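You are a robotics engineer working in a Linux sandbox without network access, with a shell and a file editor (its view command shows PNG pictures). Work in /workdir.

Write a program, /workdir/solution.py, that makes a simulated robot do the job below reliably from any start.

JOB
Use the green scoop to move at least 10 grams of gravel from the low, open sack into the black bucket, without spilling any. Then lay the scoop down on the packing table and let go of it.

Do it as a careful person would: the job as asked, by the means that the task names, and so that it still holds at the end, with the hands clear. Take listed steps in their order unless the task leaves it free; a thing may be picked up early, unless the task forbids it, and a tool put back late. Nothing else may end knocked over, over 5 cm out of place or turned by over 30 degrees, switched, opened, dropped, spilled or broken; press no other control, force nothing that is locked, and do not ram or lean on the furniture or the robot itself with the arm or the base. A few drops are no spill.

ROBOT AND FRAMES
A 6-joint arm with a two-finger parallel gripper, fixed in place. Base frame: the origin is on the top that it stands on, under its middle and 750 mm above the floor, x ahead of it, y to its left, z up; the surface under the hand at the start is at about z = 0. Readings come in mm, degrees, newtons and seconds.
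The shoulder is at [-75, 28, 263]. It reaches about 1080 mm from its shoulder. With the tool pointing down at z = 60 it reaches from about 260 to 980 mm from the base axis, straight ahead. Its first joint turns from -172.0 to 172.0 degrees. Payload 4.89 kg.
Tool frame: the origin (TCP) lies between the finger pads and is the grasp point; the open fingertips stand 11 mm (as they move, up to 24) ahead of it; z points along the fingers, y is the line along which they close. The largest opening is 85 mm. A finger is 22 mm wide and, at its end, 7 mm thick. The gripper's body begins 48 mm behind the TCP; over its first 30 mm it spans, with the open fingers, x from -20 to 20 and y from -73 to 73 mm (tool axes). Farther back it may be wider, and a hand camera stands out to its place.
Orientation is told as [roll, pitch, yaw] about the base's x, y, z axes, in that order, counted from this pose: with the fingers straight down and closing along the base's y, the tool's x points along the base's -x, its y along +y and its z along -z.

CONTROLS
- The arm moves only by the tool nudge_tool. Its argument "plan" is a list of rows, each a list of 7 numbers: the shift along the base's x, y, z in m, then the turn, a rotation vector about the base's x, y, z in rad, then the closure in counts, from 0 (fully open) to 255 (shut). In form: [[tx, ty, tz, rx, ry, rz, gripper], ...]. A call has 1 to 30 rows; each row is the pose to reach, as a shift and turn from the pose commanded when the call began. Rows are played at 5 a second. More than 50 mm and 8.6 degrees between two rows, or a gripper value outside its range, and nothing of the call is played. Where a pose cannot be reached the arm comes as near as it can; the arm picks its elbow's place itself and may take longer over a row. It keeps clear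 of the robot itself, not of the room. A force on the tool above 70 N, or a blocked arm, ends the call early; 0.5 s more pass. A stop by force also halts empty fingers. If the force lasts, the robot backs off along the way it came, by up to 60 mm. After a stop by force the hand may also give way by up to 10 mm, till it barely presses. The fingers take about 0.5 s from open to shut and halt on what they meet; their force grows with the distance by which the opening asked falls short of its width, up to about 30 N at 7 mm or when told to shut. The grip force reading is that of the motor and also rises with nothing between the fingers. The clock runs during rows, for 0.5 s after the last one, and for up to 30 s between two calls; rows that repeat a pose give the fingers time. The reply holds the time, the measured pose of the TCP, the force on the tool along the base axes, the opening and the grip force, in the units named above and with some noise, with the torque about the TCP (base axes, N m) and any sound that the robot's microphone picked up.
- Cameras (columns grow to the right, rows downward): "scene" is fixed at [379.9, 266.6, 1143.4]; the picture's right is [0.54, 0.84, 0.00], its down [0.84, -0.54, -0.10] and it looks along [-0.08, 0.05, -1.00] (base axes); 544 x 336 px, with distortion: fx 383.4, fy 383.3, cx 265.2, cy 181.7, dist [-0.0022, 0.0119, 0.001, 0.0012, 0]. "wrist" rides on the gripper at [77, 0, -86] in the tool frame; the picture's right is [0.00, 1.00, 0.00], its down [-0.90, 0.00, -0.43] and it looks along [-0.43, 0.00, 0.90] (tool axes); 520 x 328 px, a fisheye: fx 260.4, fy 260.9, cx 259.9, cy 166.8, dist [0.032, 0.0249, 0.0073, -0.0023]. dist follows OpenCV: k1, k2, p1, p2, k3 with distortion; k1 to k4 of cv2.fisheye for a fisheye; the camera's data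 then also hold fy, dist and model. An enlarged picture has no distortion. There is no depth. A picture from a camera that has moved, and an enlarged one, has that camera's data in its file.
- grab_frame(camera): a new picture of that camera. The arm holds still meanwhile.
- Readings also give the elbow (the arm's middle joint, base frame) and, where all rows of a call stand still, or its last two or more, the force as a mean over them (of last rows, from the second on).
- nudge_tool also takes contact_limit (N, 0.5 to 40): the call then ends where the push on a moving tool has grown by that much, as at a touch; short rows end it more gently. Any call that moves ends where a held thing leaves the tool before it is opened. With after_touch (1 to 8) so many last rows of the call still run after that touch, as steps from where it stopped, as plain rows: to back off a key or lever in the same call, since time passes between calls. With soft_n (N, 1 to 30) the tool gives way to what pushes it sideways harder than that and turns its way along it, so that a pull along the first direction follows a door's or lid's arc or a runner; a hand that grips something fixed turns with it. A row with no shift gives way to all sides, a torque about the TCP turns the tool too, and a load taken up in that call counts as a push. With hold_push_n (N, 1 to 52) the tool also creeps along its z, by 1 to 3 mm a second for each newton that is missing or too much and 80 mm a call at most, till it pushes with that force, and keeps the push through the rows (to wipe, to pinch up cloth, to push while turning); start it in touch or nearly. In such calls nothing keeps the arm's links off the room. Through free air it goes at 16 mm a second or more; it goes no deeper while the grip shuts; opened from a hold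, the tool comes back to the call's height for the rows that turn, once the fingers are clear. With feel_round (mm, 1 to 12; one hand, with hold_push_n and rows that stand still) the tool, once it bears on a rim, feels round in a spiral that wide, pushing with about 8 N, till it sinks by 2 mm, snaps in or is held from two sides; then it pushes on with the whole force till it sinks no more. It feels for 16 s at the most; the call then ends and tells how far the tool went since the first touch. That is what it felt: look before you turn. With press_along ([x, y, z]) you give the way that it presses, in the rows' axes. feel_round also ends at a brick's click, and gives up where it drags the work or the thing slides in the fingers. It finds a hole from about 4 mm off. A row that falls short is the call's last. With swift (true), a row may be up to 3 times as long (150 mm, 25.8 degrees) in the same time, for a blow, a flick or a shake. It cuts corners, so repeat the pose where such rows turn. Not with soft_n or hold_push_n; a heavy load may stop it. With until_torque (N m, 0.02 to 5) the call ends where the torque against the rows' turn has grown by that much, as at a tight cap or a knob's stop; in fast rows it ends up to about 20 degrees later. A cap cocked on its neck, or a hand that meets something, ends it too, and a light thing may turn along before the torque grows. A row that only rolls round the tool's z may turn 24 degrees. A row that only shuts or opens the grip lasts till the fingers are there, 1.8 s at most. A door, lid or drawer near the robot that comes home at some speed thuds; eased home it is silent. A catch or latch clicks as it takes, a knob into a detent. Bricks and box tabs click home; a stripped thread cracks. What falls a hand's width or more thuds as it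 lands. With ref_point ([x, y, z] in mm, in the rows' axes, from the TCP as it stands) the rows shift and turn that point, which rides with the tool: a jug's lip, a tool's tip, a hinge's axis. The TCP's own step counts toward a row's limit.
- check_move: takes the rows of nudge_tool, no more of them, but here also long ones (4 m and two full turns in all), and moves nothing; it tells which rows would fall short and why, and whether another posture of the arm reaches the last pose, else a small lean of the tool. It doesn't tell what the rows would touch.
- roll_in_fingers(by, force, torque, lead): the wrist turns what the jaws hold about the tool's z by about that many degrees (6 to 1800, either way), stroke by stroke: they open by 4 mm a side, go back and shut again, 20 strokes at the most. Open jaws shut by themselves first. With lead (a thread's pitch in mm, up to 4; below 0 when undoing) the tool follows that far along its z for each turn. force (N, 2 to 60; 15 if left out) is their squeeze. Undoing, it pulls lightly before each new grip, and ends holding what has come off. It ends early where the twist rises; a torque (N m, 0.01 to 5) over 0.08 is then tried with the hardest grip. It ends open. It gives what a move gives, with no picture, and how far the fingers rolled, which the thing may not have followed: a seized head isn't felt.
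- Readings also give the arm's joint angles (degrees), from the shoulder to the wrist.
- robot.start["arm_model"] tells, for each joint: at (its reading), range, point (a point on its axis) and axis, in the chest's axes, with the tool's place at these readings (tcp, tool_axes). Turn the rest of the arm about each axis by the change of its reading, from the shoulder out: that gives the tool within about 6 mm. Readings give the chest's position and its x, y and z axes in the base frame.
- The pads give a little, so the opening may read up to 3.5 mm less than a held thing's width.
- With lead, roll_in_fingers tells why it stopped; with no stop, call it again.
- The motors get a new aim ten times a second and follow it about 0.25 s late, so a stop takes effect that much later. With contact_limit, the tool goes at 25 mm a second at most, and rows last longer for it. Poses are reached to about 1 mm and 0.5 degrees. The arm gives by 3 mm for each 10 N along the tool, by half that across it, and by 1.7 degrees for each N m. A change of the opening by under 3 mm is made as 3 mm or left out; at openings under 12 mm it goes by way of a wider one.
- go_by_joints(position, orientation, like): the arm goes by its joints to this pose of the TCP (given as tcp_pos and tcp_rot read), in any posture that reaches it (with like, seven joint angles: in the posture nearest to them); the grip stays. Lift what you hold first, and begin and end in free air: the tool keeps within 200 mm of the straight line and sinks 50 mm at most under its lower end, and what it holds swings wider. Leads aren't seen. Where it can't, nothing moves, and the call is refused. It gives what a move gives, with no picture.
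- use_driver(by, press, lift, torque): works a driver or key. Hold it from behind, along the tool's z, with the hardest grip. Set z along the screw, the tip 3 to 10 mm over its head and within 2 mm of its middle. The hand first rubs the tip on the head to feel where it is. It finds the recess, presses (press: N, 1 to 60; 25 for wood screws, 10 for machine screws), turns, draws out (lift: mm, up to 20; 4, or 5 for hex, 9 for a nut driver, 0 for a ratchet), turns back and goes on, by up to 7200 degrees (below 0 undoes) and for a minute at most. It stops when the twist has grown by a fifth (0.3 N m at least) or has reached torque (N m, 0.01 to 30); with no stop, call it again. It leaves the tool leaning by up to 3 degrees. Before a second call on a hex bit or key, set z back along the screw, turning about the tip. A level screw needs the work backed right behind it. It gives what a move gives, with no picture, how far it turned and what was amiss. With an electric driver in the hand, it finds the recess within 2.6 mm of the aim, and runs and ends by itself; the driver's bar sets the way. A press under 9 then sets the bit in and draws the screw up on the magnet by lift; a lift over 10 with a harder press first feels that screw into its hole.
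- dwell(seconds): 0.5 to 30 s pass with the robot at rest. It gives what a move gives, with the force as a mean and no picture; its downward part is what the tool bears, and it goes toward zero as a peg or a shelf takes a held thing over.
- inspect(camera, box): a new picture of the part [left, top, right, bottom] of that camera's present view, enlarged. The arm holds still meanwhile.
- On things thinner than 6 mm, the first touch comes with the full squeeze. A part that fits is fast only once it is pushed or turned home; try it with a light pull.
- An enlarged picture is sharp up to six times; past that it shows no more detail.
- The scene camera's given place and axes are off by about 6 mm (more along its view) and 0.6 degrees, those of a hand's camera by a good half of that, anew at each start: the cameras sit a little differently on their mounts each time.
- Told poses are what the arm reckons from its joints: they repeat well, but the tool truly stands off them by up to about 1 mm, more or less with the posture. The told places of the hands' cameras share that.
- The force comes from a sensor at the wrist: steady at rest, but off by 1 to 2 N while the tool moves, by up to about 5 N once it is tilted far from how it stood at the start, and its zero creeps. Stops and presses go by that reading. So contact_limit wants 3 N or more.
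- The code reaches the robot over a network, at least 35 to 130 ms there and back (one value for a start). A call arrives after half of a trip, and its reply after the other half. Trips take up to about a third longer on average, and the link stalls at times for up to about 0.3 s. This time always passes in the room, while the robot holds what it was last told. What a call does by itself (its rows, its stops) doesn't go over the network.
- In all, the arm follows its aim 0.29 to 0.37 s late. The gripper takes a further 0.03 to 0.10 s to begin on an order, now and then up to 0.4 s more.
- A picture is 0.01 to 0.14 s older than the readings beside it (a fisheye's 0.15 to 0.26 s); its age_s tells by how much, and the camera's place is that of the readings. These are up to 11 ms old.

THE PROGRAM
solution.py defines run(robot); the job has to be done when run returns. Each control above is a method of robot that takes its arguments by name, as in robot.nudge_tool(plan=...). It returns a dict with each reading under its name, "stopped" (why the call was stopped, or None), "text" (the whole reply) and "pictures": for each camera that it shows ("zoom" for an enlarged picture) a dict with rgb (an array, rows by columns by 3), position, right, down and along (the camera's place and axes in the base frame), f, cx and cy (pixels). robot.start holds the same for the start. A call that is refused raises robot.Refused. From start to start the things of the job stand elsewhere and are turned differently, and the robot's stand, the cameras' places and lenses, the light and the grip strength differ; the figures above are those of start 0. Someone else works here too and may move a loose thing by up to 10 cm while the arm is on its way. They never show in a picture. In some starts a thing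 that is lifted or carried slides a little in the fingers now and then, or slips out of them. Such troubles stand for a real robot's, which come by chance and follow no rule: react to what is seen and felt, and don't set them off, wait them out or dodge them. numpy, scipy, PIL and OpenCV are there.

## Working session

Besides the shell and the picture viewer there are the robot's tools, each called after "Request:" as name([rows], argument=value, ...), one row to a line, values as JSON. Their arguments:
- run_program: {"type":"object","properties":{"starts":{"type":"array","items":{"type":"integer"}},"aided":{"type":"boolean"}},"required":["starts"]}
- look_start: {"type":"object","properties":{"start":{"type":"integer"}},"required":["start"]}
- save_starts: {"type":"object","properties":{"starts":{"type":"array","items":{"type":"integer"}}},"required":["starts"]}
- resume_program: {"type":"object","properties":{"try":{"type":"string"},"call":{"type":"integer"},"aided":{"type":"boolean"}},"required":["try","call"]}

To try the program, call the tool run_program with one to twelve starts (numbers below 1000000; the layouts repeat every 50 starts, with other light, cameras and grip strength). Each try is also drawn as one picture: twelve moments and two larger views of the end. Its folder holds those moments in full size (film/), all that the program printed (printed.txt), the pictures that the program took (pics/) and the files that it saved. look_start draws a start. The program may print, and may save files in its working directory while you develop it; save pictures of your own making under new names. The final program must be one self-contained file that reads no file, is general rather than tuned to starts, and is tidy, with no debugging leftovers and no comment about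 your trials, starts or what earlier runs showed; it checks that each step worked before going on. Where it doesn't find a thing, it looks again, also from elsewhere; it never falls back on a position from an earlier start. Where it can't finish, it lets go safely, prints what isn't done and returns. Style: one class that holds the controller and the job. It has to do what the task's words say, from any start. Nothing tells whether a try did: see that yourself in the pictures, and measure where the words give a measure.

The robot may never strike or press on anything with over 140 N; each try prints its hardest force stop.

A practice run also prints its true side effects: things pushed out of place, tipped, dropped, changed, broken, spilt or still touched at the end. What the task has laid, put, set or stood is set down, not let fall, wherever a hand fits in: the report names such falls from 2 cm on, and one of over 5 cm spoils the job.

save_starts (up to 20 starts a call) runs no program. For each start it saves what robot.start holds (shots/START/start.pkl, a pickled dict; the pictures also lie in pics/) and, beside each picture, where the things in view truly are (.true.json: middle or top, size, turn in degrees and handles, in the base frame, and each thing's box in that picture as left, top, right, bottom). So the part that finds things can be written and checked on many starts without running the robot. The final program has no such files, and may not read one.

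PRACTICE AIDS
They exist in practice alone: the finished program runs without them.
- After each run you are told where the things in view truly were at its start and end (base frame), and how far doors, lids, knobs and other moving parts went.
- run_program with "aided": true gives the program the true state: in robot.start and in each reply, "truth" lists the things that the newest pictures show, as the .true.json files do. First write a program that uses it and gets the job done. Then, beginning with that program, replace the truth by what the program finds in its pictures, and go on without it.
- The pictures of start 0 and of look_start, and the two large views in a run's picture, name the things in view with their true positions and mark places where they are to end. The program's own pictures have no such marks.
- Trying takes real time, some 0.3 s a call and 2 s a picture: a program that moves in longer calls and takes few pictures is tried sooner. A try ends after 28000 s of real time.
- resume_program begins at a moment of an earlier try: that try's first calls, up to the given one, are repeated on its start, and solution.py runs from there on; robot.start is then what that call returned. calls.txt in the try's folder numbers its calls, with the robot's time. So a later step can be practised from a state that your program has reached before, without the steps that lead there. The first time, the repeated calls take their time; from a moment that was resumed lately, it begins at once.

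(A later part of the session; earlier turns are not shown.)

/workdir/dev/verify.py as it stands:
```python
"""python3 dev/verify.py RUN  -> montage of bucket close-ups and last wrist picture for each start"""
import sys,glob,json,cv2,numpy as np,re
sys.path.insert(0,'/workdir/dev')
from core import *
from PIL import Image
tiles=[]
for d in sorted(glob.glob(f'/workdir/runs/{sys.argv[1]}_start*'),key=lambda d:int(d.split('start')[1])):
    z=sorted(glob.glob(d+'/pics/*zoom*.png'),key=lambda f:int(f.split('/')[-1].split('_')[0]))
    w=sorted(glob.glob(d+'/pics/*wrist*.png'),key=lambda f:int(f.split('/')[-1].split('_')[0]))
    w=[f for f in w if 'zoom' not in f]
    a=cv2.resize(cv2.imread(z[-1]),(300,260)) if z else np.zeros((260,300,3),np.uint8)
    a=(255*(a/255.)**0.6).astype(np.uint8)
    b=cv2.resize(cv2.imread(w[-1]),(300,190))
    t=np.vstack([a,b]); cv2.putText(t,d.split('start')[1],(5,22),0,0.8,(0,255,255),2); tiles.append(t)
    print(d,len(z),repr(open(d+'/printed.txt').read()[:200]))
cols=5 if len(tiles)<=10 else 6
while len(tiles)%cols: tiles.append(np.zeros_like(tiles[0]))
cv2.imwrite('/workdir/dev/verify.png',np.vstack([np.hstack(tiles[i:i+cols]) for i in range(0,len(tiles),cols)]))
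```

Request:
run_program(starts=[2047,2000,2006,2010,2017,2023,2026,2029,2032,2037,2042,2197], aided=false)

```text
start 2047: the program ran to its end; ended at 129 s after 87 calls; force stops 0; side effects: none; picture: runs/044_start2047/film.png
truly, at the start (base frame, mm): plastic scoop middle [486.0, -42.0, 21.0], turned -151.0 degrees; open gravel sack middle [364.0, -566.0, 68.0], turned -180.0 degrees; bucket middle [210.0, -300.0, 105.0], turned -180.0 degrees; packing table top top [-117.0, -294.0, 0.0], turned 180.0 degrees; bucket handle middle [210.0, -194.0, 184.0], turned to 93.0 degrees (shut 93.0, open -93.0); right lower flap middle [687.0, -366.0, 197.0], turned to 0.0 degrees (shut 90.0, open 0.0); right near flap middle [686.0, -320.0, 200.0], turned to 0.1 degrees (shut 90.0, open 0.0); sack collar middle [364.0, -659.0, 166.0], its own corners [[516.0, -567.0, 131.0], [214.0, -566.0, 131.0], [282.0, -694.0, 226.0], [464.0, -692.0, 211.0]], 18% lying open; right upper flap middle [688.0, -482.0, 200.0], turned to 0.4 degrees (shut 90.0, open 0.0)
truly, at the end (base frame, mm): plastic scoop middle [453.0, -77.0, 21.0], turned -89.0 degrees; open gravel sack middle [364.0, -566.0, 68.0], turned 180.0 degrees; bucket middle [210.0, -300.0, 105.0], turned 180.0 degrees; packing table top top [-117.0, -294.0, 0.0], turned 180.0 degrees; right near flap middle [686.0, -320.0, 200.0], turned to 0.1 degrees (shut 90.0, open 0.0); bucket handle middle [210.0, -194.0, 184.0], turned to 93.0 degrees (shut 93.0, open -93.0); right lower flap middle [687.0, -366.0, 197.0], turned to 0.0 degrees (shut 90.0, open 0.0); box near wall middle [758.0, -319.0, 200.0], turned to -0.0 degrees (shut 0.0, open 90.0); twisted tape scrap middle [668.0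, -165.0, 3.0], turned 158.0 degrees; tape roll middle [594.0, -337.0, 46.0], turned to -0.0 degrees (shut 0.0, open 360.0); tape dispenser middle [591.0, -319.0, 27.0], turned -169.0 degrees; left near flap middle [830.0, -318.0, 200.0], turned to 0.1 degrees (shut 90.0, open 0.0); flat cardboard box middle [755.0, -423.0, 192.0], turned 179.0 degrees; flat cardboard box middle [758.0, -420.0, 186.0], turned -179.0 degrees; flat cardboard box middle [758.0, -418.0, 179.0], turned -180.0 degrees; flat cardboard box middle [754.0, -415.0, 167.0], turned 180.0 degrees
truly, parts that move: bucket handle turns from 93 (shut) to -93 (open) degrees: 93 at the start, 93 to 93 on the way, 93 at the end; right lower flap turns from 90 (shut) to 0 (open) degrees: 0 at the start, 0 to 0 on the way, 0 at the end; right near flap turns from 90 (shut) to 0 (open) degrees: 0.1 at the start, 0.1 to 0.1 on the way, 0.1 at the end; right upper flap turns from 90 (shut) to 0 (open) degrees: 0.4 at the start, 0.4 to 0.4 on the way, 0.4 at the end; right far flap turns from 90 (shut) to 0 (open) degrees: 0 at the start, 0 to 0 on the way, 0 at the end; box near wall turns from 0 (shut) to 90 (open) degrees: -0 at the start, -0 to -0 on the way, -0 at the end; tape roll turns from 0 (shut) to 360 (open) degrees: -0 at the start, -0 to -0 on the way, -0 at the end; left near flap turns from 90 (shut) to 0 (open) degrees: 0.1 at the start, 0.1 to 0.1 on the way, 0.1 at the end

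start 2000: the program ran to its end; ended at 130 s after 92 calls; force stops 0; side effects: none; picture: runs/044_start2000/film.png
truly, at the start (base frame, mm): plastic scoop middle [116.0, 569.0, 21.0], turned -4.0 degrees; open gravel sack middle [566.0, 463.0, 68.0], turned -90.0 degrees; bucket middle [206.0, 353.0, 105.0], turned -29.0 degrees; packing table top top [294.0, -18.0, 0.0], turned -90.0 degrees; sack collar middle [659.0, 464.0, 166.0], its own corners [[567.0, 616.0, 131.0], [566.0, 314.0, 131.0], [694.0, 382.0, 226.0], [692.0, 563.0, 211.0]], 18% lying open; small glass tank middle [628.0, 228.0, 83.0], turned -90.0 degrees; bucket handle middle [156.0, 260.0, 184.0], turned to 93.0 degrees (shut 93.0, open -93.0); small glass tank middle [640.0, 113.0, 83.0], turned -91.0 degrees; polythene bag middle [410.0, 86.0, 35.0]; polythene bag middle [404.0, 86.0, 32.0]; polythene bag middle [406.0, 90.0, 28.0]; polythene bag pack middle [407.0, 90.0, 20.0], turned -91.0 degrees; polythene bag pack middle [387.0, 103.0, 7.0], turned -91.0 degrees
truly, at the end (base frame, mm): plastic scoop middle [80.0, 538.0, 21.0], turned 1.0 degrees; open gravel sack middle [566.0, 463.0, 68.0], turned -90.0 degrees; bucket middle [206.0, 353.0, 105.0], turned -29.0 degrees; packing table top top [294.0, -18.0, 0.0], turned -90.0 degrees; right near flap middle [320.0, 786.0, 200.0], turned to 0.1 degrees (shut 90.0, open 0.0); right lower flap middle [366.0, 787.0, 197.0], turned to 0.0 degrees (shut 90.0, open 0.0); box near wall middle [319.0, 858.0, 200.0], turned to -0.0 degrees (shut 0.0, open 90.0); twisted tape scrap middle [165.0, 768.0, 3.0], turned -112.0 degrees; bucket handle middle [156.0, 260.0, 184.0], turned to 93.0 degrees (shut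 93.0, open -93.0); tape roll middle [337.0, 694.0, 46.0], turned to -0.0 degrees (shut 0.0, open 360.0); tape dispenser middle [319.0, 691.0, 27.0], turned -79.0 degrees; top flat box middle [365.0, 858.0, 197.0], turned -89.0 degrees; left near flap middle [319.0, 930.0, 200.0], turned to 0.1 degrees (shut 90.0, open 0.0); flat cardboard box middle [423.0, 855.0, 192.0], turned -91.0 degrees; flat cardboard box middle [420.0, 858.0, 186.0], turned -89.0 degrees
truly, parts that move: bucket handle turns from 93 (shut) to -93 (open) degrees: 93 at the start, 93 to 93 on the way, 93 at the end; right near flap turns from 90 (shut) to 0 (open) degrees: 0.1 at the start, 0.1 to 0.1 on the way, 0.1 at the end; right lower flap turns from 90 (shut) to 0 (open) degrees: 0 at the start, 0 to 0 on the way, 0 at the end; right upper flap turns from 90 (shut) to 0 (open) degrees: 0.4 at the start, 0.4 to 0.4 on the way, 0.4 at the end; right far flap turns from 90 (shut) to 0 (open) degrees: 0 at the start, 0 to 0 on the way, 0 at the end; box near wall turns from 0 (shut) to 90 (open) degrees: -0 at the start, -0 to -0 on the way, -0 at the end; tape roll turns from 0 (shut) to 360 (open) degrees: -0 at the start, -0 to -0 on the way, -0 at the end; left near flap turns from 90 (shut) to 0 (open) degrees: 0.1 at the start, 0.1 to 0.1 on the way, 0.1 at the end

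start 2006: the program ran to its end; ended at 124 s after 87 calls; force stops 0; side effects: none; picture: runs/044_start2006/film.png
truly, at the start (base frame, mm): plastic scoop middle [119.0, 561.0, 21.0], turned -73.0 degrees; open gravel sack middle [566.0, 414.0, 68.0], turned -90.0 degrees; bucket middle [300.0, 260.0, 105.0], turned -90.0 degrees; packing table top top [294.0, -67.0, 0.0], turned -90.0 degrees; small glass tank middle [640.0, 63.0, 83.0], turned -90.0 degrees; small glass tank middle [628.0, 178.0, 83.0], turned -90.0 degrees; sewn gravel sack middle [586.0, -219.0, 195.0], turned -97.0 degrees; polythene bag middle [410.0, 36.0, 35.0]; polythene bag middle [404.0, 36.0, 32.0]; polythene bag middle [406.0, 40.0, 28.0]; polythene bag pack middle [407.0, 40.0, 20.0], turned -91.0 degrees; sack collar middle [659.0, 414.0, 166.0], its own corners [[567.0, 566.0, 131.0], [566.0, 264.0, 131.0], [694.0, 332.0, 226.0], [692.0, 514.0, 211.0]], 18% lying open; polythene bag pack middle [387.0, 53.0, 7.0], turned -91.0 degrees
truly, at the end (base frame, mm): plastic scoop middle [132.0, 482.0, 21.0], turned 2.0 degrees; open gravel sack middle [566.0, 414.0, 68.0], turned -90.0 degrees; bucket middle [300.0, 260.0, 105.0], turned -90.0 degrees; packing table top top [294.0, -67.0, 0.0], turned -90.0 degrees; right near flap middle [320.0, 736.0, 200.0], turned to 0.1 degrees (shut 90.0, open 0.0); bucket handle middle [194.0, 260.0, 184.0], turned to 93.0 degrees (shut 93.0, open -93.0); right lower flap middle [366.0, 737.0, 197.0], turned to 0.0 degrees (shut 90.0, open 0.0); box near wall middle [319.0, 808.0, 200.0], turned to -0.0 degrees (shut 0.0, open 90.0); tape roll middle [337.0, 644.0, 46.0], turned to -0.0 degrees (shut 0.0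, open 360.0); tape dispenser middle [319.0, 641.0, 27.0], turned -79.0 degrees; twisted tape scrap middle [165.0, 718.0, 3.0], turned -112.0 degrees; left near flap middle [318.0, 880.0, 200.0], turned to 0.1 degrees (shut 90.0, open 0.0); flat cardboard box middle [423.0, 805.0, 192.0], turned -91.0 degrees; flat cardboard box middle [420.0, 808.0, 186.0], turned -89.0 degrees; flat cardboard box middle [418.0, 808.0, 179.0], turned -90.0 degrees; flat cardboard box middle [415.0, 804.0, 167.0], turned -90.0 degrees
truly, parts that move: bucket handle turns from 93 (shut) to -93 (open) degrees: 93 at the start, 93 to 93 on the way, 93 at the end; right upper flap turns from 90 (shut) to 0 (open) degrees: 0.4 at the start, 0.4 to 0.4 on the way, 0.4 at the end; right lower flap turns from 90 (shut) to 0 (open) degrees: 0 at the start, 0 to 0 on the way, 0 at the end; right near flap turns from 90 (shut) to 0 (open) degrees: 0.1 at the start, 0.1 to 0.1 on the way, 0.1 at the end; right far flap turns from 90 (shut) to 0 (open) degrees: 0 at the start, 0 to 0 on the way, 0 at the end; box near wall turns from 0 (shut) to 90 (open) degrees: -0 at the start, -0 to -0 on the way, -0 at the end; tape roll turns from 0 (shut) to 360 (open) degrees: -0 at the start, -0 to -0 on the way, -0 at the end; left near flap turns from 90 (shut) to 0 (open) degrees: 0.1 at the start, 0.1 to 0.1 on the way, 0.1 at the end

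start 2010: the program ran to its end; ended at 137 s after 94 calls; force stops 0; side effects: none; picture: runs/044_start2010/film.png
truly, at the start (base frame, mm): plastic scoop middle [80.0, 512.0, 21.0], turned 172.0 degrees; open gravel sack middle [566.0, 463.0, 68.0], turned -90.0 degrees; bucket middle [300.0, 310.0, 105.0], turned -90.0 degrees; packing table top top [294.0, -18.0, 0.0], turned -90.0 degrees; bucket handle middle [194.0, 310.0, 184.0], turned to 93.0 degrees (shut 93.0, open -93.0); right near flap middle [320.0, 786.0, 200.0], turned to 0.1 degrees (shut 90.0, open 0.0)
truly, at the end (base frame, mm): plastic scoop middle [131.0, 537.0, 21.0], turned 1.0 degrees; open gravel sack middle [566.0, 463.0, 68.0], turned -90.0 degrees; bucket middle [300.0, 310.0, 105.0], turned -90.0 degrees; packing table top top [294.0, -18.0, 0.0], turned -90.0 degrees; right near flap middle [320.0, 786.0, 200.0], turned to 0.1 degrees (shut 90.0, open 0.0); right lower flap middle [366.0, 787.0, 197.0], turned to 0.0 degrees (shut 90.0, open 0.0); bucket handle middle [194.0, 310.0, 184.0], turned to 93.0 degrees (shut 93.0, open -93.0); box near wall middle [319.0, 858.0, 200.0], turned to -0.0 degrees (shut 0.0, open 90.0); tape roll middle [337.0, 694.0, 46.0], turned to -0.0 degrees (shut 0.0, open 360.0); twisted tape scrap middle [165.0, 768.0, 3.0], turned -112.0 degrees; tape dispenser middle [319.0, 691.0, 27.0], turned -79.0 degrees; left near flap middle [319.0, 930.0, 200.0], turned to 0.1 degrees (shut 90.0, open 0.0); flat cardboard box middle [423.0, 855.0, 192.0], turned -91.0 degrees; flat cardboard box middle [420.0, 858.0, 186.0], turned -89.0 degrees; flat cardboard box middle [418.0, 858.0, 179.0], turned -90.0 degrees; flat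 cardboard box middle [415.0, 854.0, 167.0], turned -90.0 degrees
truly, parts that move: bucket handle turns from 93 (shut) to -93 (open) degrees: 93 at the start, 93 to 93 on the way, 93 at the end; right near flap turns from 90 (shut) to 0 (open) degrees: 0.1 at the start, 0.1 to 0.1 on the way, 0.1 at the end; right upper flap turns from 90 (shut) to 0 (open) degrees: 0.4 at the start, 0.4 to 0.4 on the way, 0.4 at the end; right lower flap turns from 90 (shut) to 0 (open) degrees: 0 at the start, 0 to 0 on the way, 0 at the end; right far flap turns from 90 (shut) to 0 (open) degrees: 0 at the start, 0 to 0 on the way, 0 at the end; box near wall turns from 0 (shut) to 90 (open) degrees: -0 at the start, -0 to -0 on the way, -0 at the end; tape roll turns from 0 (shut) to 360 (open) degrees: -0 at the start, -0 to -0 on the way, -0 at the end; on/off key slides from 0 (shut) to 2 (open) mm: -0 at the start, -0 to -0 on the way, -0 at the end

start 2017: the program ran to its end; ended at 192 s after 140 calls; force stops 0; side effects: none; picture: runs/044_start2017/film.png
truly, at the start (base frame, mm): plastic scoop middle [132.0, 567.0, 21.0], turned 104.0 degrees; open gravel sack middle [566.0, 463.0, 68.0], turned -90.0 degrees; bucket middle [300.0, 310.0, 105.0], turned -90.0 degrees; packing table top top [294.0, -18.0, 0.0], turned -90.0 degrees; bucket handle middle [194.0, 310.0, 184.0], turned to 93.0 degrees (shut 93.0, open -93.0); right near flap middle [320.0, 786.0, 200.0], turned to 0.1 degrees (shut 90.0, open 0.0); right lower flap middle [366.0, 787.0, 197.0], turned to 0.0 degrees (shut 90.0, open 0.0); tape roll middle [337.0, 694.0, 46.0], turned to -0.0 degrees (shut 0.0, open 360.0); box near wall middle [319.0, 858.0, 200.0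], turned to -0.0 degrees (shut 0.0, open 90.0); tape dispenser middle [319.0, 691.0, 27.0], turned -79.0 degrees
truly, at the end (base frame, mm): plastic scoop middle [169.0, 536.0, 21.0], turned 2.0 degrees; open gravel sack middle [566.0, 463.0, 68.0], turned -90.0 degrees; bucket middle [300.0, 310.0, 105.0], turned -90.0 degrees; packing table top top [294.0, -18.0, 0.0], turned -90.0 degrees; right near flap middle [320.0, 786.0, 200.0], turned to 0.1 degrees (shut 90.0, open 0.0); right lower flap middle [366.0, 787.0, 197.0], turned to 0.0 degrees (shut 90.0, open 0.0); box near wall middle [319.0, 858.0, 200.0], turned to -0.0 degrees (shut 0.0, open 90.0); bucket handle middle [194.0, 310.0, 184.0], turned to 93.0 degrees (shut 93.0, open -93.0); tape roll middle [337.0, 694.0, 46.0], turned to -0.0 degrees (shut 0.0, open 360.0); tape dispenser middle [319.0, 691.0, 27.0], turned -79.0 degrees; twisted tape scrap middle [165.0, 768.0, 3.0], turned -112.0 degrees; right upper flap middle [482.0, 788.0, 200.0], turned to 0.4 degrees (shut 90.0, open 0.0); flat cardboard box middle [423.0, 855.0, 192.0], turned -91.0 degrees; flat cardboard box middle [420.0, 858.0, 186.0], turned -89.0 degrees; flat cardboard box middle [418.0, 858.0, 179.0], turned -90.0 degrees; flat cardboard box middle [415.0, 854.0, 167.0], turned -90.0 degrees
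truly, parts that move: bucket handle turns from 93 (shut) to -93 (open) degrees: 93 at the start, 93 to 93 on the way, 93 at the end; right near flap turns from 90 (shut) to 0 (open) degrees: 0.1 at the start, 0.1 to 0.1 on the way, 0.1 at the end; right lower flap turns from 90 (shut) to 0 (open) degrees: 0 at the start, 0 to 0 on the way, 0 at the end; tape roll turns from 0 (shut) to 360 (open) degrees: -0 at the start, -0 to -0 on the way, -0 at the end; box near wall turns from 0 (shut) to 90 (open) degrees: -0 at the start, -0 to -0 on the way, -0 at the end; right upper flap turns from 90 (shut) to 0 (open) degrees: 0.4 at the start, 0.4 to 0.4 on the way, 0.4 at the end; right far flap turns from 90 (shut) to 0 (open) degrees: 0 at the start, 0 to 0 on the way, 0 at the end; left near flap turns from 90 (shut) to 0 (open) degrees: 0.1 at the start, 0.1 to 0.1 on the way, 0.1 at the end
Trouble: the scoop has left the fingers.
Trouble: the scoop has left the fingers.

start 2023: the program ran to its end; ended at 126 s after 85 calls; force stops 0; side effects: none; picture: runs/044_start2023/film.png
truly, at the start (base frame, mm): plastic scoop middle [177.0, 565.0, 21.0], turned 175.0 degrees; open gravel sack middle [566.0, 513.0, 68.0], turned -90.0 degrees; bucket middle [261.0, 373.0, 105.0], turned 0.0 degrees; packing table top top [294.0, 32.0, 0.0], turned -90.0 degrees
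truly, at the end (base frame, mm): plastic scoop middle [179.0, 586.0, 21.0], turned 1.0 degrees; open gravel sack middle [566.0, 513.0, 68.0], turned -90.0 degrees; bucket middle [261.0, 373.0, 105.0], turned 0.0 degrees; packing table top top [294.0, 32.0, 0.0], turned -90.0 degrees; right near flap middle [320.0, 836.0, 200.0], turned to 0.1 degrees (shut 90.0, open 0.0); right lower flap middle [366.0, 837.0, 197.0], turned to 0.0 degrees (shut 90.0, open 0.0); box near wall middle [319.0, 908.0, 200.0], turned to -0.0 degrees (shut 0.0, open 90.0); tape roll middle [337.0, 744.0, 46.0], turned to -0.0 degrees (shut 0.0, open 360.0); tape dispenser middle [319.0, 741.0, 27.0], turned -79.0 degrees; right upper flap middle [482.0, 838.0, 200.0], turned to 0.4 degrees (shut 90.0, open 0.0); twisted tape scrap middle [165.0, 818.0, 3.0], turned -112.0 degrees; flat cardboard box middle [423.0, 905.0, 192.0], turned -91.0 degrees; flat cardboard box middle [420.0, 908.0, 186.0], turned -89.0 degrees; flat cardboard box middle [418.0, 908.0, 179.0], turned -90.0 degrees; flat cardboard box middle [415.0, 904.0, 167.0], turned -90.0 degrees; flat cardboard box middle [417.0, 907.0, 173.0], turned -89.0 degrees
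truly, parts that move: bucket handle turns from 93 (shut) to -93 (open) degrees: 93 at the start, 93 to 93 on the way, 93 at the end; right upper flap turns from 90 (shut) to 0 (open) degrees: 0.4 at the start, 0.4 to 0.4 on the way, 0.4 at the end; right lower flap turns from 90 (shut) to 0 (open) degrees: 0 at the start, 0 to 0 on the way, 0 at the end; right near flap turns from 90 (shut) to 0 (open) degrees: 0.1 at the start, 0.1 to 0.1 on the way, 0.1 at the end; right far flap turns from 90 (shut) to 0 (open) degrees: 0 at the start, 0 to 0 on the way, 0 at the end; box near wall turns from 0 (shut) to 90 (open) degrees: -0 at the start, -0 to -0 on the way, -0 at the end; tape roll turns from 0 (shut) to 360 (open) degrees: -0 at the start, -0 to -0 on the way, -0 at the end; left near flap turns from 90 (shut) to 0 (open) degrees: 0.1 at the start, 0.1 to 0.1 on the way, 0.1 at the end

start 2026: the program ran to its end; ended at 133 s after 85 calls; force stops 0; side effects: none; picture: runs/044_start2026/film.png
truly, at the start (base frame, mm): plastic scoop middle [59.0, 393.0, 21.0], turned 83.0 degrees; open gravel sack middle [566.0, 513.0, 68.0], turned -90.0 degrees; bucket middle [244.0, 383.0, 105.0], turned -179.0 degrees; packing table top top [294.0, 32.0, 0.0], turned -90.0 degrees; small glass tank middle [628.0, 278.0, 83.0], turned -90.0 degrees; sack collar middle [659.0, 514.0, 166.0], its own corners [[567.0, 666.0, 131.0], [566.0, 364.0, 131.0], [694.0, 432.0, 226.0], [692.0, 613.0, 211.0]], 18% lying open; bucket handle middle [243.0, 489.0, 184.0], turned to 93.0 degrees (shut 93.0, open -93.0); small glass tank middle [640.0, 163.0, 83.0], turned -91.0 degrees; polythene bag middle [410.0, 136.0, 35.0]; polythene bag middle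 [404.0, 136.0, 32.0]; polythene bag middle [406.0, 140.0, 28.0]; polythene bag pack middle [407.0, 140.0, 20.0], turned -91.0 degrees; polythene bag pack middle [387.0, 153.0, 7.0], turned -91.0 degrees
truly, at the end (base frame, mm): plastic scoop middle [78.0, 529.0, 21.0], turned 3.0 degrees; open gravel sack middle [566.0, 513.0, 68.0], turned -90.0 degrees; bucket middle [244.0, 383.0, 105.0], turned -179.0 degrees; packing table top top [294.0, 32.0, 0.0], turned -90.0 degrees; bucket handle middle [243.0, 489.0, 184.0], turned to 93.0 degrees (shut 93.0, open -93.0); right near flap middle [320.0, 836.0, 200.0], turned to 0.1 degrees (shut 90.0, open 0.0); right lower flap middle [366.0, 837.0, 197.0], turned to 0.0 degrees (shut 90.0, open 0.0); twisted tape scrap middle [165.0, 818.0, 3.0], turned -112.0 degrees; tape roll middle [337.0, 744.0, 46.0], turned to -0.0 degrees (shut 0.0, open 360.0); tape dispenser middle [319.0, 741.0, 27.0], turned -79.0 degrees; box near wall middle [319.0, 908.0, 200.0], turned to -0.0 degrees (shut 0.0, open 90.0)
truly, parts that move: bucket handle turns from 93 (shut) to -93 (open) degrees: 93 at the start, 93 to 93 on the way, 93 at the end; right near flap turns from 90 (shut) to 0 (open) degrees: 0.1 at the start, 0.1 to 0.1 on the way, 0.1 at the end; right upper flap turns from 90 (shut) to 0 (open) degrees: 0.4 at the start, 0.4 to 0.4 on the way, 0.4 at the end; right lower flap turns from 90 (shut) to 0 (open) degrees: 0 at the start, 0 to 0 on the way, 0 at the end; right far flap turns from 90 (shut) to 0 (open) degrees: 0 at the start, 0 to 0 on the way, 0 at the end; tape roll turns from 0 (shut) to 360 (open) degrees: -0 at the start, -0 to -0 on the way, -0 at the end; box upper wall turns from 0 (shut)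 to 90 (open) degrees: 0 at the start, 0 to 0 on the way, 0 at the end; on/off key slides from 0 (shut) to 2 (open) mm: -0 at the start, -0 to -0 on the way, -0 at the end

start 2029: the program ran to its end; ended at 149 s after 94 calls; force stops 0; side effects: none; picture: runs/044_start2029/film.png
truly, at the start (base frame, mm): plastic scoop middle [83.0, 482.0, 21.0], turned 90.0 degrees; open gravel sack middle [566.0, 463.0, 68.0], turned -90.0 degrees; bucket middle [258.0, 326.0, 105.0], turned 90.0 degrees; packing table top top [294.0, -18.0, 0.0], turned -90.0 degrees; bucket handle middle [364.0, 326.0, 184.0], turned to 93.0 degrees (shut 93.0, open -93.0); sack collar middle [659.0, 464.0, 166.0], its own corners [[567.0, 616.0, 131.0], [566.0, 314.0, 131.0], [694.0, 382.0, 226.0], [692.0, 563.0, 211.0]], 18% lying open; small glass tank middle [628.0, 228.0, 83.0], turned -90.0 degrees; small glass tank middle [640.0, 113.0, 83.0], turned -91.0 degrees; polythene bag middle [410.0, 86.0, 35.0]; polythene bag middle [404.0, 86.0, 32.0]; polythene bag middle [406.0, 90.0, 28.0]; polythene bag pack middle [407.0, 90.0, 20.0], turned -91.0 degrees; polythene bag pack middle [387.0, 103.0, 7.0], turned -91.0 degrees
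truly, at the end (base frame, mm): plastic scoop middle [72.0, 490.0, 21.0], turned 1.0 degrees; open gravel sack middle [566.0, 463.0, 68.0], turned -90.0 degrees; bucket middle [258.0, 326.0, 105.0], turned 90.0 degrees; packing table top top [294.0, -18.0, 0.0], turned -90.0 degrees; right near flap middle [320.0, 786.0, 200.0], turned to 0.1 degrees (shut 90.0, open 0.0); bucket handle middle [364.0, 326.0, 184.0], turned to 93.0 degrees (shut 93.0, open -93.0); right lower flap middle [366.0, 787.0, 197.0], turned to 0.0 degrees (shut 90.0, open 0.0); twisted tape scrap middle [165.0, 768.0, 3.0], turned -112.0 degrees; tape roll middle [337.0, 694.0, 46.0], turned to -0.0 degrees (shut 0.0, open 360.0); box near wall middle [319.0, 858.0, 200.0], turned to -0.0 degrees (shut 0.0, open 90.0); tape dispenser middle [319.0, 691.0, 27.0], turned -79.0 degrees; top flat box middle [365.0, 858.0, 197.0], turned -89.0 degrees
truly, parts that move: bucket handle turns from 93 (shut) to -93 (open) degrees: 93 at the start, 93 to 93 on the way, 93 at the end; right upper flap turns from 90 (shut) to 0 (open) degrees: 0.4 at the start, 0.4 to 0.4 on the way, 0.4 at the end; right lower flap turns from 90 (shut) to 0 (open) degrees: 0 at the start, 0 to 0 on the way, 0 at the end; right near flap turns from 90 (shut) to 0 (open) degrees: 0.1 at the start, 0.1 to 0.1 on the way, 0.1 at the end; right far flap turns from 90 (shut) to 0 (open) degrees: 0 at the start, 0 to 0 on the way, 0 at the end; tape roll turns from 0 (shut) to 360 (open) degrees: -0 at the start, -0 to -0 on the way, -0 at the end; box near wall turns from 0 (shut) to 90 (open) degrees: -0 at the start, -0 to -0 on the way, -0 at the end; on/off key slides from 0 (shut) to 2 (open) mm: -0 at the start, -0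 to -0 on the way, -0 at the end

start 2032: the program ran to its end; ended at 135 s after 86 calls; force stops 0; side effects: none; picture: runs/044_start2032/film.png
truly, at the start (base frame, mm): plastic scoop middle [194.0, 510.0, 21.0], turned 176.0 degrees; open gravel sack middle [566.0, 413.0, 68.0], turned -90.0 degrees; bucket middle [300.0, 260.0, 105.0], turned -90.0 degrees; packing table top top [294.0, -68.0, 0.0], turned -90.0 degrees; bucket handle middle [194.0, 260.0, 184.0], turned to 93.0 degrees (shut 93.0, open -93.0); right near flap middle [320.0, 736.0, 200.0], turned to 0.1 degrees (shut 90.0, open 0.0); right lower flap middle [366.0, 737.0, 197.0], turned to 0.0 degrees (shut 90.0, open 0.0)
truly, at the end (base frame, mm): plastic scoop middle [170.0, 496.0, 21.0], turned 1.0 degrees; open gravel sack middle [566.0, 413.0, 68.0], turned -90.0 degrees; bucket middle [300.0, 260.0, 105.0], turned -90.0 degrees; packing table top top [294.0, -68.0, 0.0], turned -90.0 degrees; right near flap middle [320.0, 736.0, 200.0], turned to 0.1 degrees (shut 90.0, open 0.0); right lower flap middle [366.0, 737.0, 197.0], turned to 0.0 degrees (shut 90.0, open 0.0); bucket handle middle [194.0, 260.0, 184.0], turned to 93.0 degrees (shut 93.0, open -93.0); tape roll middle [337.0, 644.0, 46.0], turned to -0.0 degrees (shut 0.0, open 360.0); tape dispenser middle [319.0, 641.0, 27.0], turned -79.0 degrees; twisted tape scrap middle [165.0, 718.0, 3.0], turned -112.0 degrees; flat cardboard box middle [423.0, 805.0, 192.0], turned -91.0 degrees; right upper flap middle [482.0, 738.0, 200.0], turned to 0.4 degrees (shut 90.0, open 0.0); flat cardboard box middle [420.0, 808.0, 186.0], turned -89.0 degrees; flat cardboard box middle [418.0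, 808.0, 179.0], turned -90.0 degrees; flat cardboard box middle [415.0, 804.0, 167.0], turned -90.0 degrees; flat cardboard box middle [417.0, 807.0, 173.0], turned -89.0 degrees
truly, parts that move: bucket handle turns from 93 (shut) to -93 (open) degrees: 93 at the start, 93 to 93 on the way, 93 at the end; right near flap turns from 90 (shut) to 0 (open) degrees: 0.1 at the start, 0.1 to 0.1 on the way, 0.1 at the end; right lower flap turns from 90 (shut) to 0 (open) degrees: 0 at the start, 0 to 0 on the way, 0 at the end; right upper flap turns from 90 (shut) to 0 (open) degrees: 0.4 at the start, 0.4 to 0.4 on the way, 0.4 at the end; right far flap turns from 90 (shut) to 0 (open) degrees: 0 at the start, 0 to 0 on the way, 0 at the end; box near wall turns from 0 (shut) to 90 (open) degrees: -0 at the start, -0 to -0 on the way, -0 at the end; tape roll turns from 0 (shut) to 360 (open) degrees: -0 at the start, -0 to -0 on the way, -0 at the end; tare key slides from 0 (shut) to 2 (open) mm: -0 at the start, -0 to -0 on the way, -0 at the end

start 2037: the program ran to its end; ended at 129 s after 85 calls; force stops 0; side effects: none; picture: runs/044_start2037/film.png
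truly, at the start (base frame, mm): plastic scoop middle [314.0, 224.0, 21.0], turned -111.0 degrees; open gravel sack middle [728.0, -72.0, 68.0], turned -135.0 degrees; bucket middle [441.0, 28.0, 105.0], turned 130.0 degrees; packing table top top [196.0, -220.0, 0.0], turned -135.0 degrees; bucket handle middle [521.0, 96.0, 184.0], turned to 93.0 degrees (shut 93.0, open -93.0); sack collar middle [794.0, -138.0, 166.0], its own corners [[836.0, 35.0, 131.0], [622.0, -178.0, 131.0], [761.0, -221.0, 226.0], [888.0, -90.0, 211.0]], 18% lying open; small glass tank middle [605.0, -283.0, 83.0], turned -135.0 degrees
truly, at the end (base frame, mm): plastic scoop middle [376.0, 256.0, 21.0], turned -44.0 degrees; open gravel sack middle [728.0, -72.0, 68.0], turned -135.0 degrees; bucket middle [441.0, 28.0, 105.0], turned 130.0 degrees; packing table top top [196.0, -220.0, 0.0], turned -135.0 degrees; bucket handle middle [521.0, 96.0, 184.0], turned to 93.0 degrees (shut 93.0, open -93.0); right near flap middle [782.0, 330.0, 200.0], turned to 0.1 degrees (shut 90.0, open 0.0); right lower flap middle [815.0, 298.0, 197.0], turned to 0.0 degrees (shut 90.0, open 0.0); tape roll middle [729.0, 253.0, 46.0], turned to -0.0 degrees (shut 0.0, open 360.0); tape dispenser middle [714.0, 263.0, 27.0], turned -124.0 degrees; twisted tape scrap middle [660.0, 427.0, 3.0], turned -157.0 degrees; box near wall middle [832.0, 381.0, 200.0], turned to -0.0 degrees (shut 0.0, open 90.0)
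truly, parts that move: bucket handle turns from 93 (shut) to -93 (open) degrees: 93 at the start, 93 to 93 on the way, 93 at the end; right upper flap turns from 90 (shut) to 0 (open) degrees: 0.4 at the start, 0.4 to 0.4 on the way, 0.4 at the end; right lower flap turns from 90 (shut) to 0 (open) degrees: 0 at the start, 0 to 0 on the way, 0 at the end; right near flap turns from 90 (shut) to 0 (open) degrees: 0.1 at the start, 0.1 to 0.1 on the way, 0.1 at the end; right far flap turns from 90 (shut) to 0 (open) degrees: 0 at the start, 0 to 0 on the way, 0 at the end; tape roll turns from 0 (shut) to 360 (open) degrees: -0 at the start, -0 to -0 on the way, -0 at the end; box near wall turns from 0 (shut) to 90 (open) degrees: -0 at the start, -0 to -0 on the way, -0 at the end

start 2042: the program ran to its end; ended at 124 s after 86 calls; force stops 0; side effects: none; picture: runs/044_start2042/film.png
truly, at the start (base frame, mm): plastic scoop middle [65.0, 492.0, 21.0], turned 117.0 degrees; open gravel sack middle [566.0, 414.0, 68.0], turned -90.0 degrees; bucket middle [300.0, 260.0, 105.0], turned -90.0 degrees; packing table top top [294.0, -67.0, 0.0], turned -90.0 degrees; sack collar middle [659.0, 414.0, 166.0], its own corners [[567.0, 566.0, 131.0], [566.0, 264.0, 131.0], [694.0, 332.0, 226.0], [692.0, 514.0, 211.0]], 18% lying open; small glass tank middle [628.0, 178.0, 83.0], turned -90.0 degrees; small glass tank middle [640.0, 63.0, 83.0], turned -90.0 degrees
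truly, at the end (base frame, mm): plastic scoop middle [77.0, 499.0, 21.0], turned 1.0 degrees; open gravel sack middle [566.0, 414.0, 68.0], turned -90.0 degrees; bucket middle [300.0, 260.0, 105.0], turned -90.0 degrees; packing table top top [294.0, -67.0, 0.0], turned -90.0 degrees; right near flap middle [320.0, 736.0, 200.0], turned to 0.1 degrees (shut 90.0, open 0.0); bucket handle middle [194.0, 260.0, 184.0], turned to 93.0 degrees (shut 93.0, open -93.0); right lower flap middle [366.0, 737.0, 197.0], turned to 0.0 degrees (shut 90.0, open 0.0); box near wall middle [319.0, 808.0, 200.0], turned to -0.0 degrees (shut 0.0, open 90.0); twisted tape scrap middle [165.0, 718.0, 3.0], turned -112.0 degrees; tape roll middle [337.0, 644.0, 46.0], turned to -0.0 degrees (shut 0.0, open 360.0); tape dispenser middle [319.0, 641.0, 27.0], turned -79.0 degrees; top flat box middle [365.0, 808.0, 197.0], turned -89.0 degrees; left near flap middle [318.0, 880.0, 200.0], turned to 0.1 degrees (shut 90.0, open 0.0); flat cardboard box middle [423.0, 805.0, 192.0], turned -91.0 degrees; flat cardboard box middle [420.0, 808.0, 186.0], turned -89.0 degrees; flat cardboard box middle [418.0, 808.0, 179.0], turned -90.0 degrees
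truly, parts that move: bucket handle turns from 93 (shut) to -93 (open) degrees: 93 at the start, 93 to 93 on the way, 93 at the end; right upper flap turns from 90 (shut) to 0 (open) degrees: 0.4 at the start, 0.4 to 0.4 on the way, 0.4 at the end; right lower flap turns from 90 (shut) to 0 (open) degrees: 0 at the start, 0 to 0 on the way, 0 at the end; right near flap turns from 90 (shut) to 0 (open) degrees: 0.1 at the start, 0.1 to 0.1 on the way, 0.1 at the end; right far flap turns from 90 (shut) to 0 (open) degrees: 0 at the start, 0 to 0 on the way, 0 at the end; box near wall turns from 0 (shut) to 90 (open) degrees: -0 at the start, -0 to -0 on the way, -0 at the end; tape roll turns from 0 (shut) to 360 (open) degrees: -0 at the start, -0 to -0 on the way, -0 at the end; left near flap turns from 90 (shut) to 0 (open) degrees: 0.1 at the start, 0.1 to 0.1 on the way, 0.1 at the end

start 2197: the program ran to its end; ended at 133 s after 87 calls; force stops 0; side effects: none; picture: runs/044_start2197/film.png
truly, at the start (base frame, mm): plastic scoop middle [486.0, -42.0, 21.0], turned -151.0 degrees; open gravel sack middle [364.0, -566.0, 68.0], turned -180.0 degrees; bucket middle [210.0, -300.0, 105.0], turned -180.0 degrees; packing table top top [-117.0, -294.0, 0.0], turned 180.0 degrees; bucket handle middle [210.0, -194.0, 184.0], turned to 93.0 degrees (shut 93.0, open -93.0); right near flap middle [686.0, -320.0, 200.0], turned to 0.1 degrees (shut 90.0, open 0.0); right lower flap middle [687.0, -366.0, 197.0], turned to 0.0 degrees (shut 90.0, open 0.0); twisted tape scrap middle [668.0, -165.0, 3.0], turned 158.0 degrees; tape roll middle [594.0, -337.0, 46.0], turned to -0.0 degrees (shut 0.0, open 360.0); box near wall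 middle [758.0, -319.0, 200.0], turned to -0.0 degrees (shut 0.0, open 90.0); tape dispenser middle [591.0, -319.0, 27.0], turned -169.0 degrees
truly, at the end (base frame, mm): plastic scoop middle [452.0, -76.0, 21.0], turned -90.0 degrees; open gravel sack middle [364.0, -566.0, 68.0], turned 180.0 degrees; bucket middle [210.0, -300.0, 105.0], turned 180.0 degrees; packing table top top [-117.0, -294.0, 0.0], turned 180.0 degrees; right near flap middle [686.0, -320.0, 200.0], turned to 0.1 degrees (shut 90.0, open 0.0); bucket handle middle [210.0, -194.0, 184.0], turned to 93.0 degrees (shut 93.0, open -93.0); right lower flap middle [687.0, -366.0, 197.0], turned to 0.0 degrees (shut 90.0, open 0.0); box near wall middle [758.0, -319.0, 200.0], turned to -0.0 degrees (shut 0.0, open 90.0); twisted tape scrap middle [668.0, -165.0, 3.0], turned 158.0 degrees; tape roll middle [594.0, -337.0, 46.0], turned to -0.0 degrees (shut 0.0, open 360.0); tape dispenser middle [591.0, -319.0, 27.0], turned -169.0 degrees; flat cardboard box middle [755.0, -423.0, 192.0], turned 179.0 degrees; flat cardboard box middle [758.0, -420.0, 186.0], turned -179.0 degrees; flat cardboard box middle [758.0, -418.0, 179.0], turned -180.0 degrees; flat cardboard box middle [754.0, -415.0, 167.0], turned 180.0 degrees; flat cardboard box middle [758.0, -417.0, 173.0], turned -179.0 degrees
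truly, parts that move: bucket handle turns from 93 (shut) to -93 (open) degrees: 93 at the start, 93 to 93 on the way, 93 at the end; right near flap turns from 90 (shut) to 0 (open) degrees: 0.1 at the start, 0.1 to 0.1 on the way, 0.1 at the end; right lower flap turns from 90 (shut) to 0 (open) degrees: 0 at the start, 0 to 0 on the way, 0 at the end; tape roll turns from 0 (shut) to 360 (open) degrees: -0 at the start, -0 to -0 on the way, -0 at the end; box near wall turns from 0 (shut) to 90 (open) degrees: -0 at the start, -0 to -0 on the way, -0 at the end; right upper flap turns from 90 (shut) to 0 (open) degrees: 0.4 at the start, 0.4 to 0.4 on the way, 0.4 at the end; right far flap turns from 90 (shut) to 0 (open) degrees: 0 at the start, 0 to 0 on the way, 0 at the end; left near flap turns from 90 (shut) to 0 (open) degrees: 0.1 at the start, 0.1 to 0.1 on the way, 0.1 at the end
```

```bash
cd /workdir && cmp solution.py dev/core_v9.py && echo same && ls runs | grep '^044' && python3 dev/verify.py 044 && python3 -c "
from PIL import Image
print(Image.open('/workdir/dev/verify.png').size)"
```

```text
same
044_start2000
044_start2006
044_start2010
044_start2017
044_start2023
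044_start2026
044_start2029
044_start2032
044_start2037
044_start2042
044_start2047
044_start2197
/workdir/runs/044_start2000 1 ''
/workdir/runs/044_start2006 1 ''
/workdir/runs/044_start2010 1 ''
/workdir/runs/044_start2017 1 'Trouble: the scoop has left the fingers.\nTrouble: the scoop has left the fingers.\n'
/workdir/runs/044_start2023 1 ''
/workdir/runs/044_start2026 1 ''
/workdir/runs/044_start2029 1 ''
/workdir/runs/044_start2032 1 ''
/workdir/runs/044_start2037 1 ''
/workdir/runs/044_start2042 1 ''
/workdir/runs/044_start2047 1 ''
/workdir/runs/044_start2197 1 ''
(1800, 900)
```

```bash
cd /workdir && cat dev/verify.py; for d in runs/044_*; do echo "== $d"; cat $d/printed.txt; done
```

```text
"""python3 dev/verify.py RUN  -> montage of bucket close-ups and last wrist picture for each start"""
import sys,glob,json,cv2,numpy as np,re
sys.path.insert(0,'/workdir/dev')
from core import *
from PIL import Image
tiles=[]
for d in sorted(glob.glob(f'/workdir/runs/{sys.argv[1]}_start*'),key=lambda d:int(d.split('start')[1])):
    z=sorted(glob.glob(d+'/pics/*zoom*.png'),key=lambda f:int(f.split('/')[-1].split('_')[0]))
    w=sorted(glob.glob(d+'/pics/*wrist*.png'),key=lambda f:int(f.split('/')[-1].split('_')[0]))
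    w=[f for f in w if 'zoom' not in f]
    a=cv2.resize(cv2.imread(z[-1]),(300,260)) if z else np.zeros((260,300,3),np.uint8)
    a=(255*(a/255.)**0.6).astype(np.uint8)
    b=cv2.resize(cv2.imread(w[-1]),(300,190))
    t=np.vstack([a,b]); cv2.putText(t,d.split('start')[1],(5,22),0,0.8,(0,255,255),2); tiles.append(t)
    print(d,len(z),repr(open(d+'/printed.txt').read()[:200]))
cols=5 if len(tiles)<=10 else 6
while len(tiles)%cols: tiles.append(np.zeros_like(tiles[0]))
cv2.imwrite('/workdir/dev/verify.png',np.vstack([np.hstack(tiles[i:i+cols]) for i in range(0,len(tiles),cols)]))
== runs/044_start2000
== runs/044_start2006
== runs/044_start2010
== runs/044_start2017
Trouble: the scoop has left the fingers.
Trouble: the scoop has left the fingers.
== runs/044_start2023
== runs/044_start2026
== runs/044_start2029
== runs/044_start2032
== runs/044_start2037
== runs/044_start2042
== runs/044_start2047
== runs/044_start2197
```

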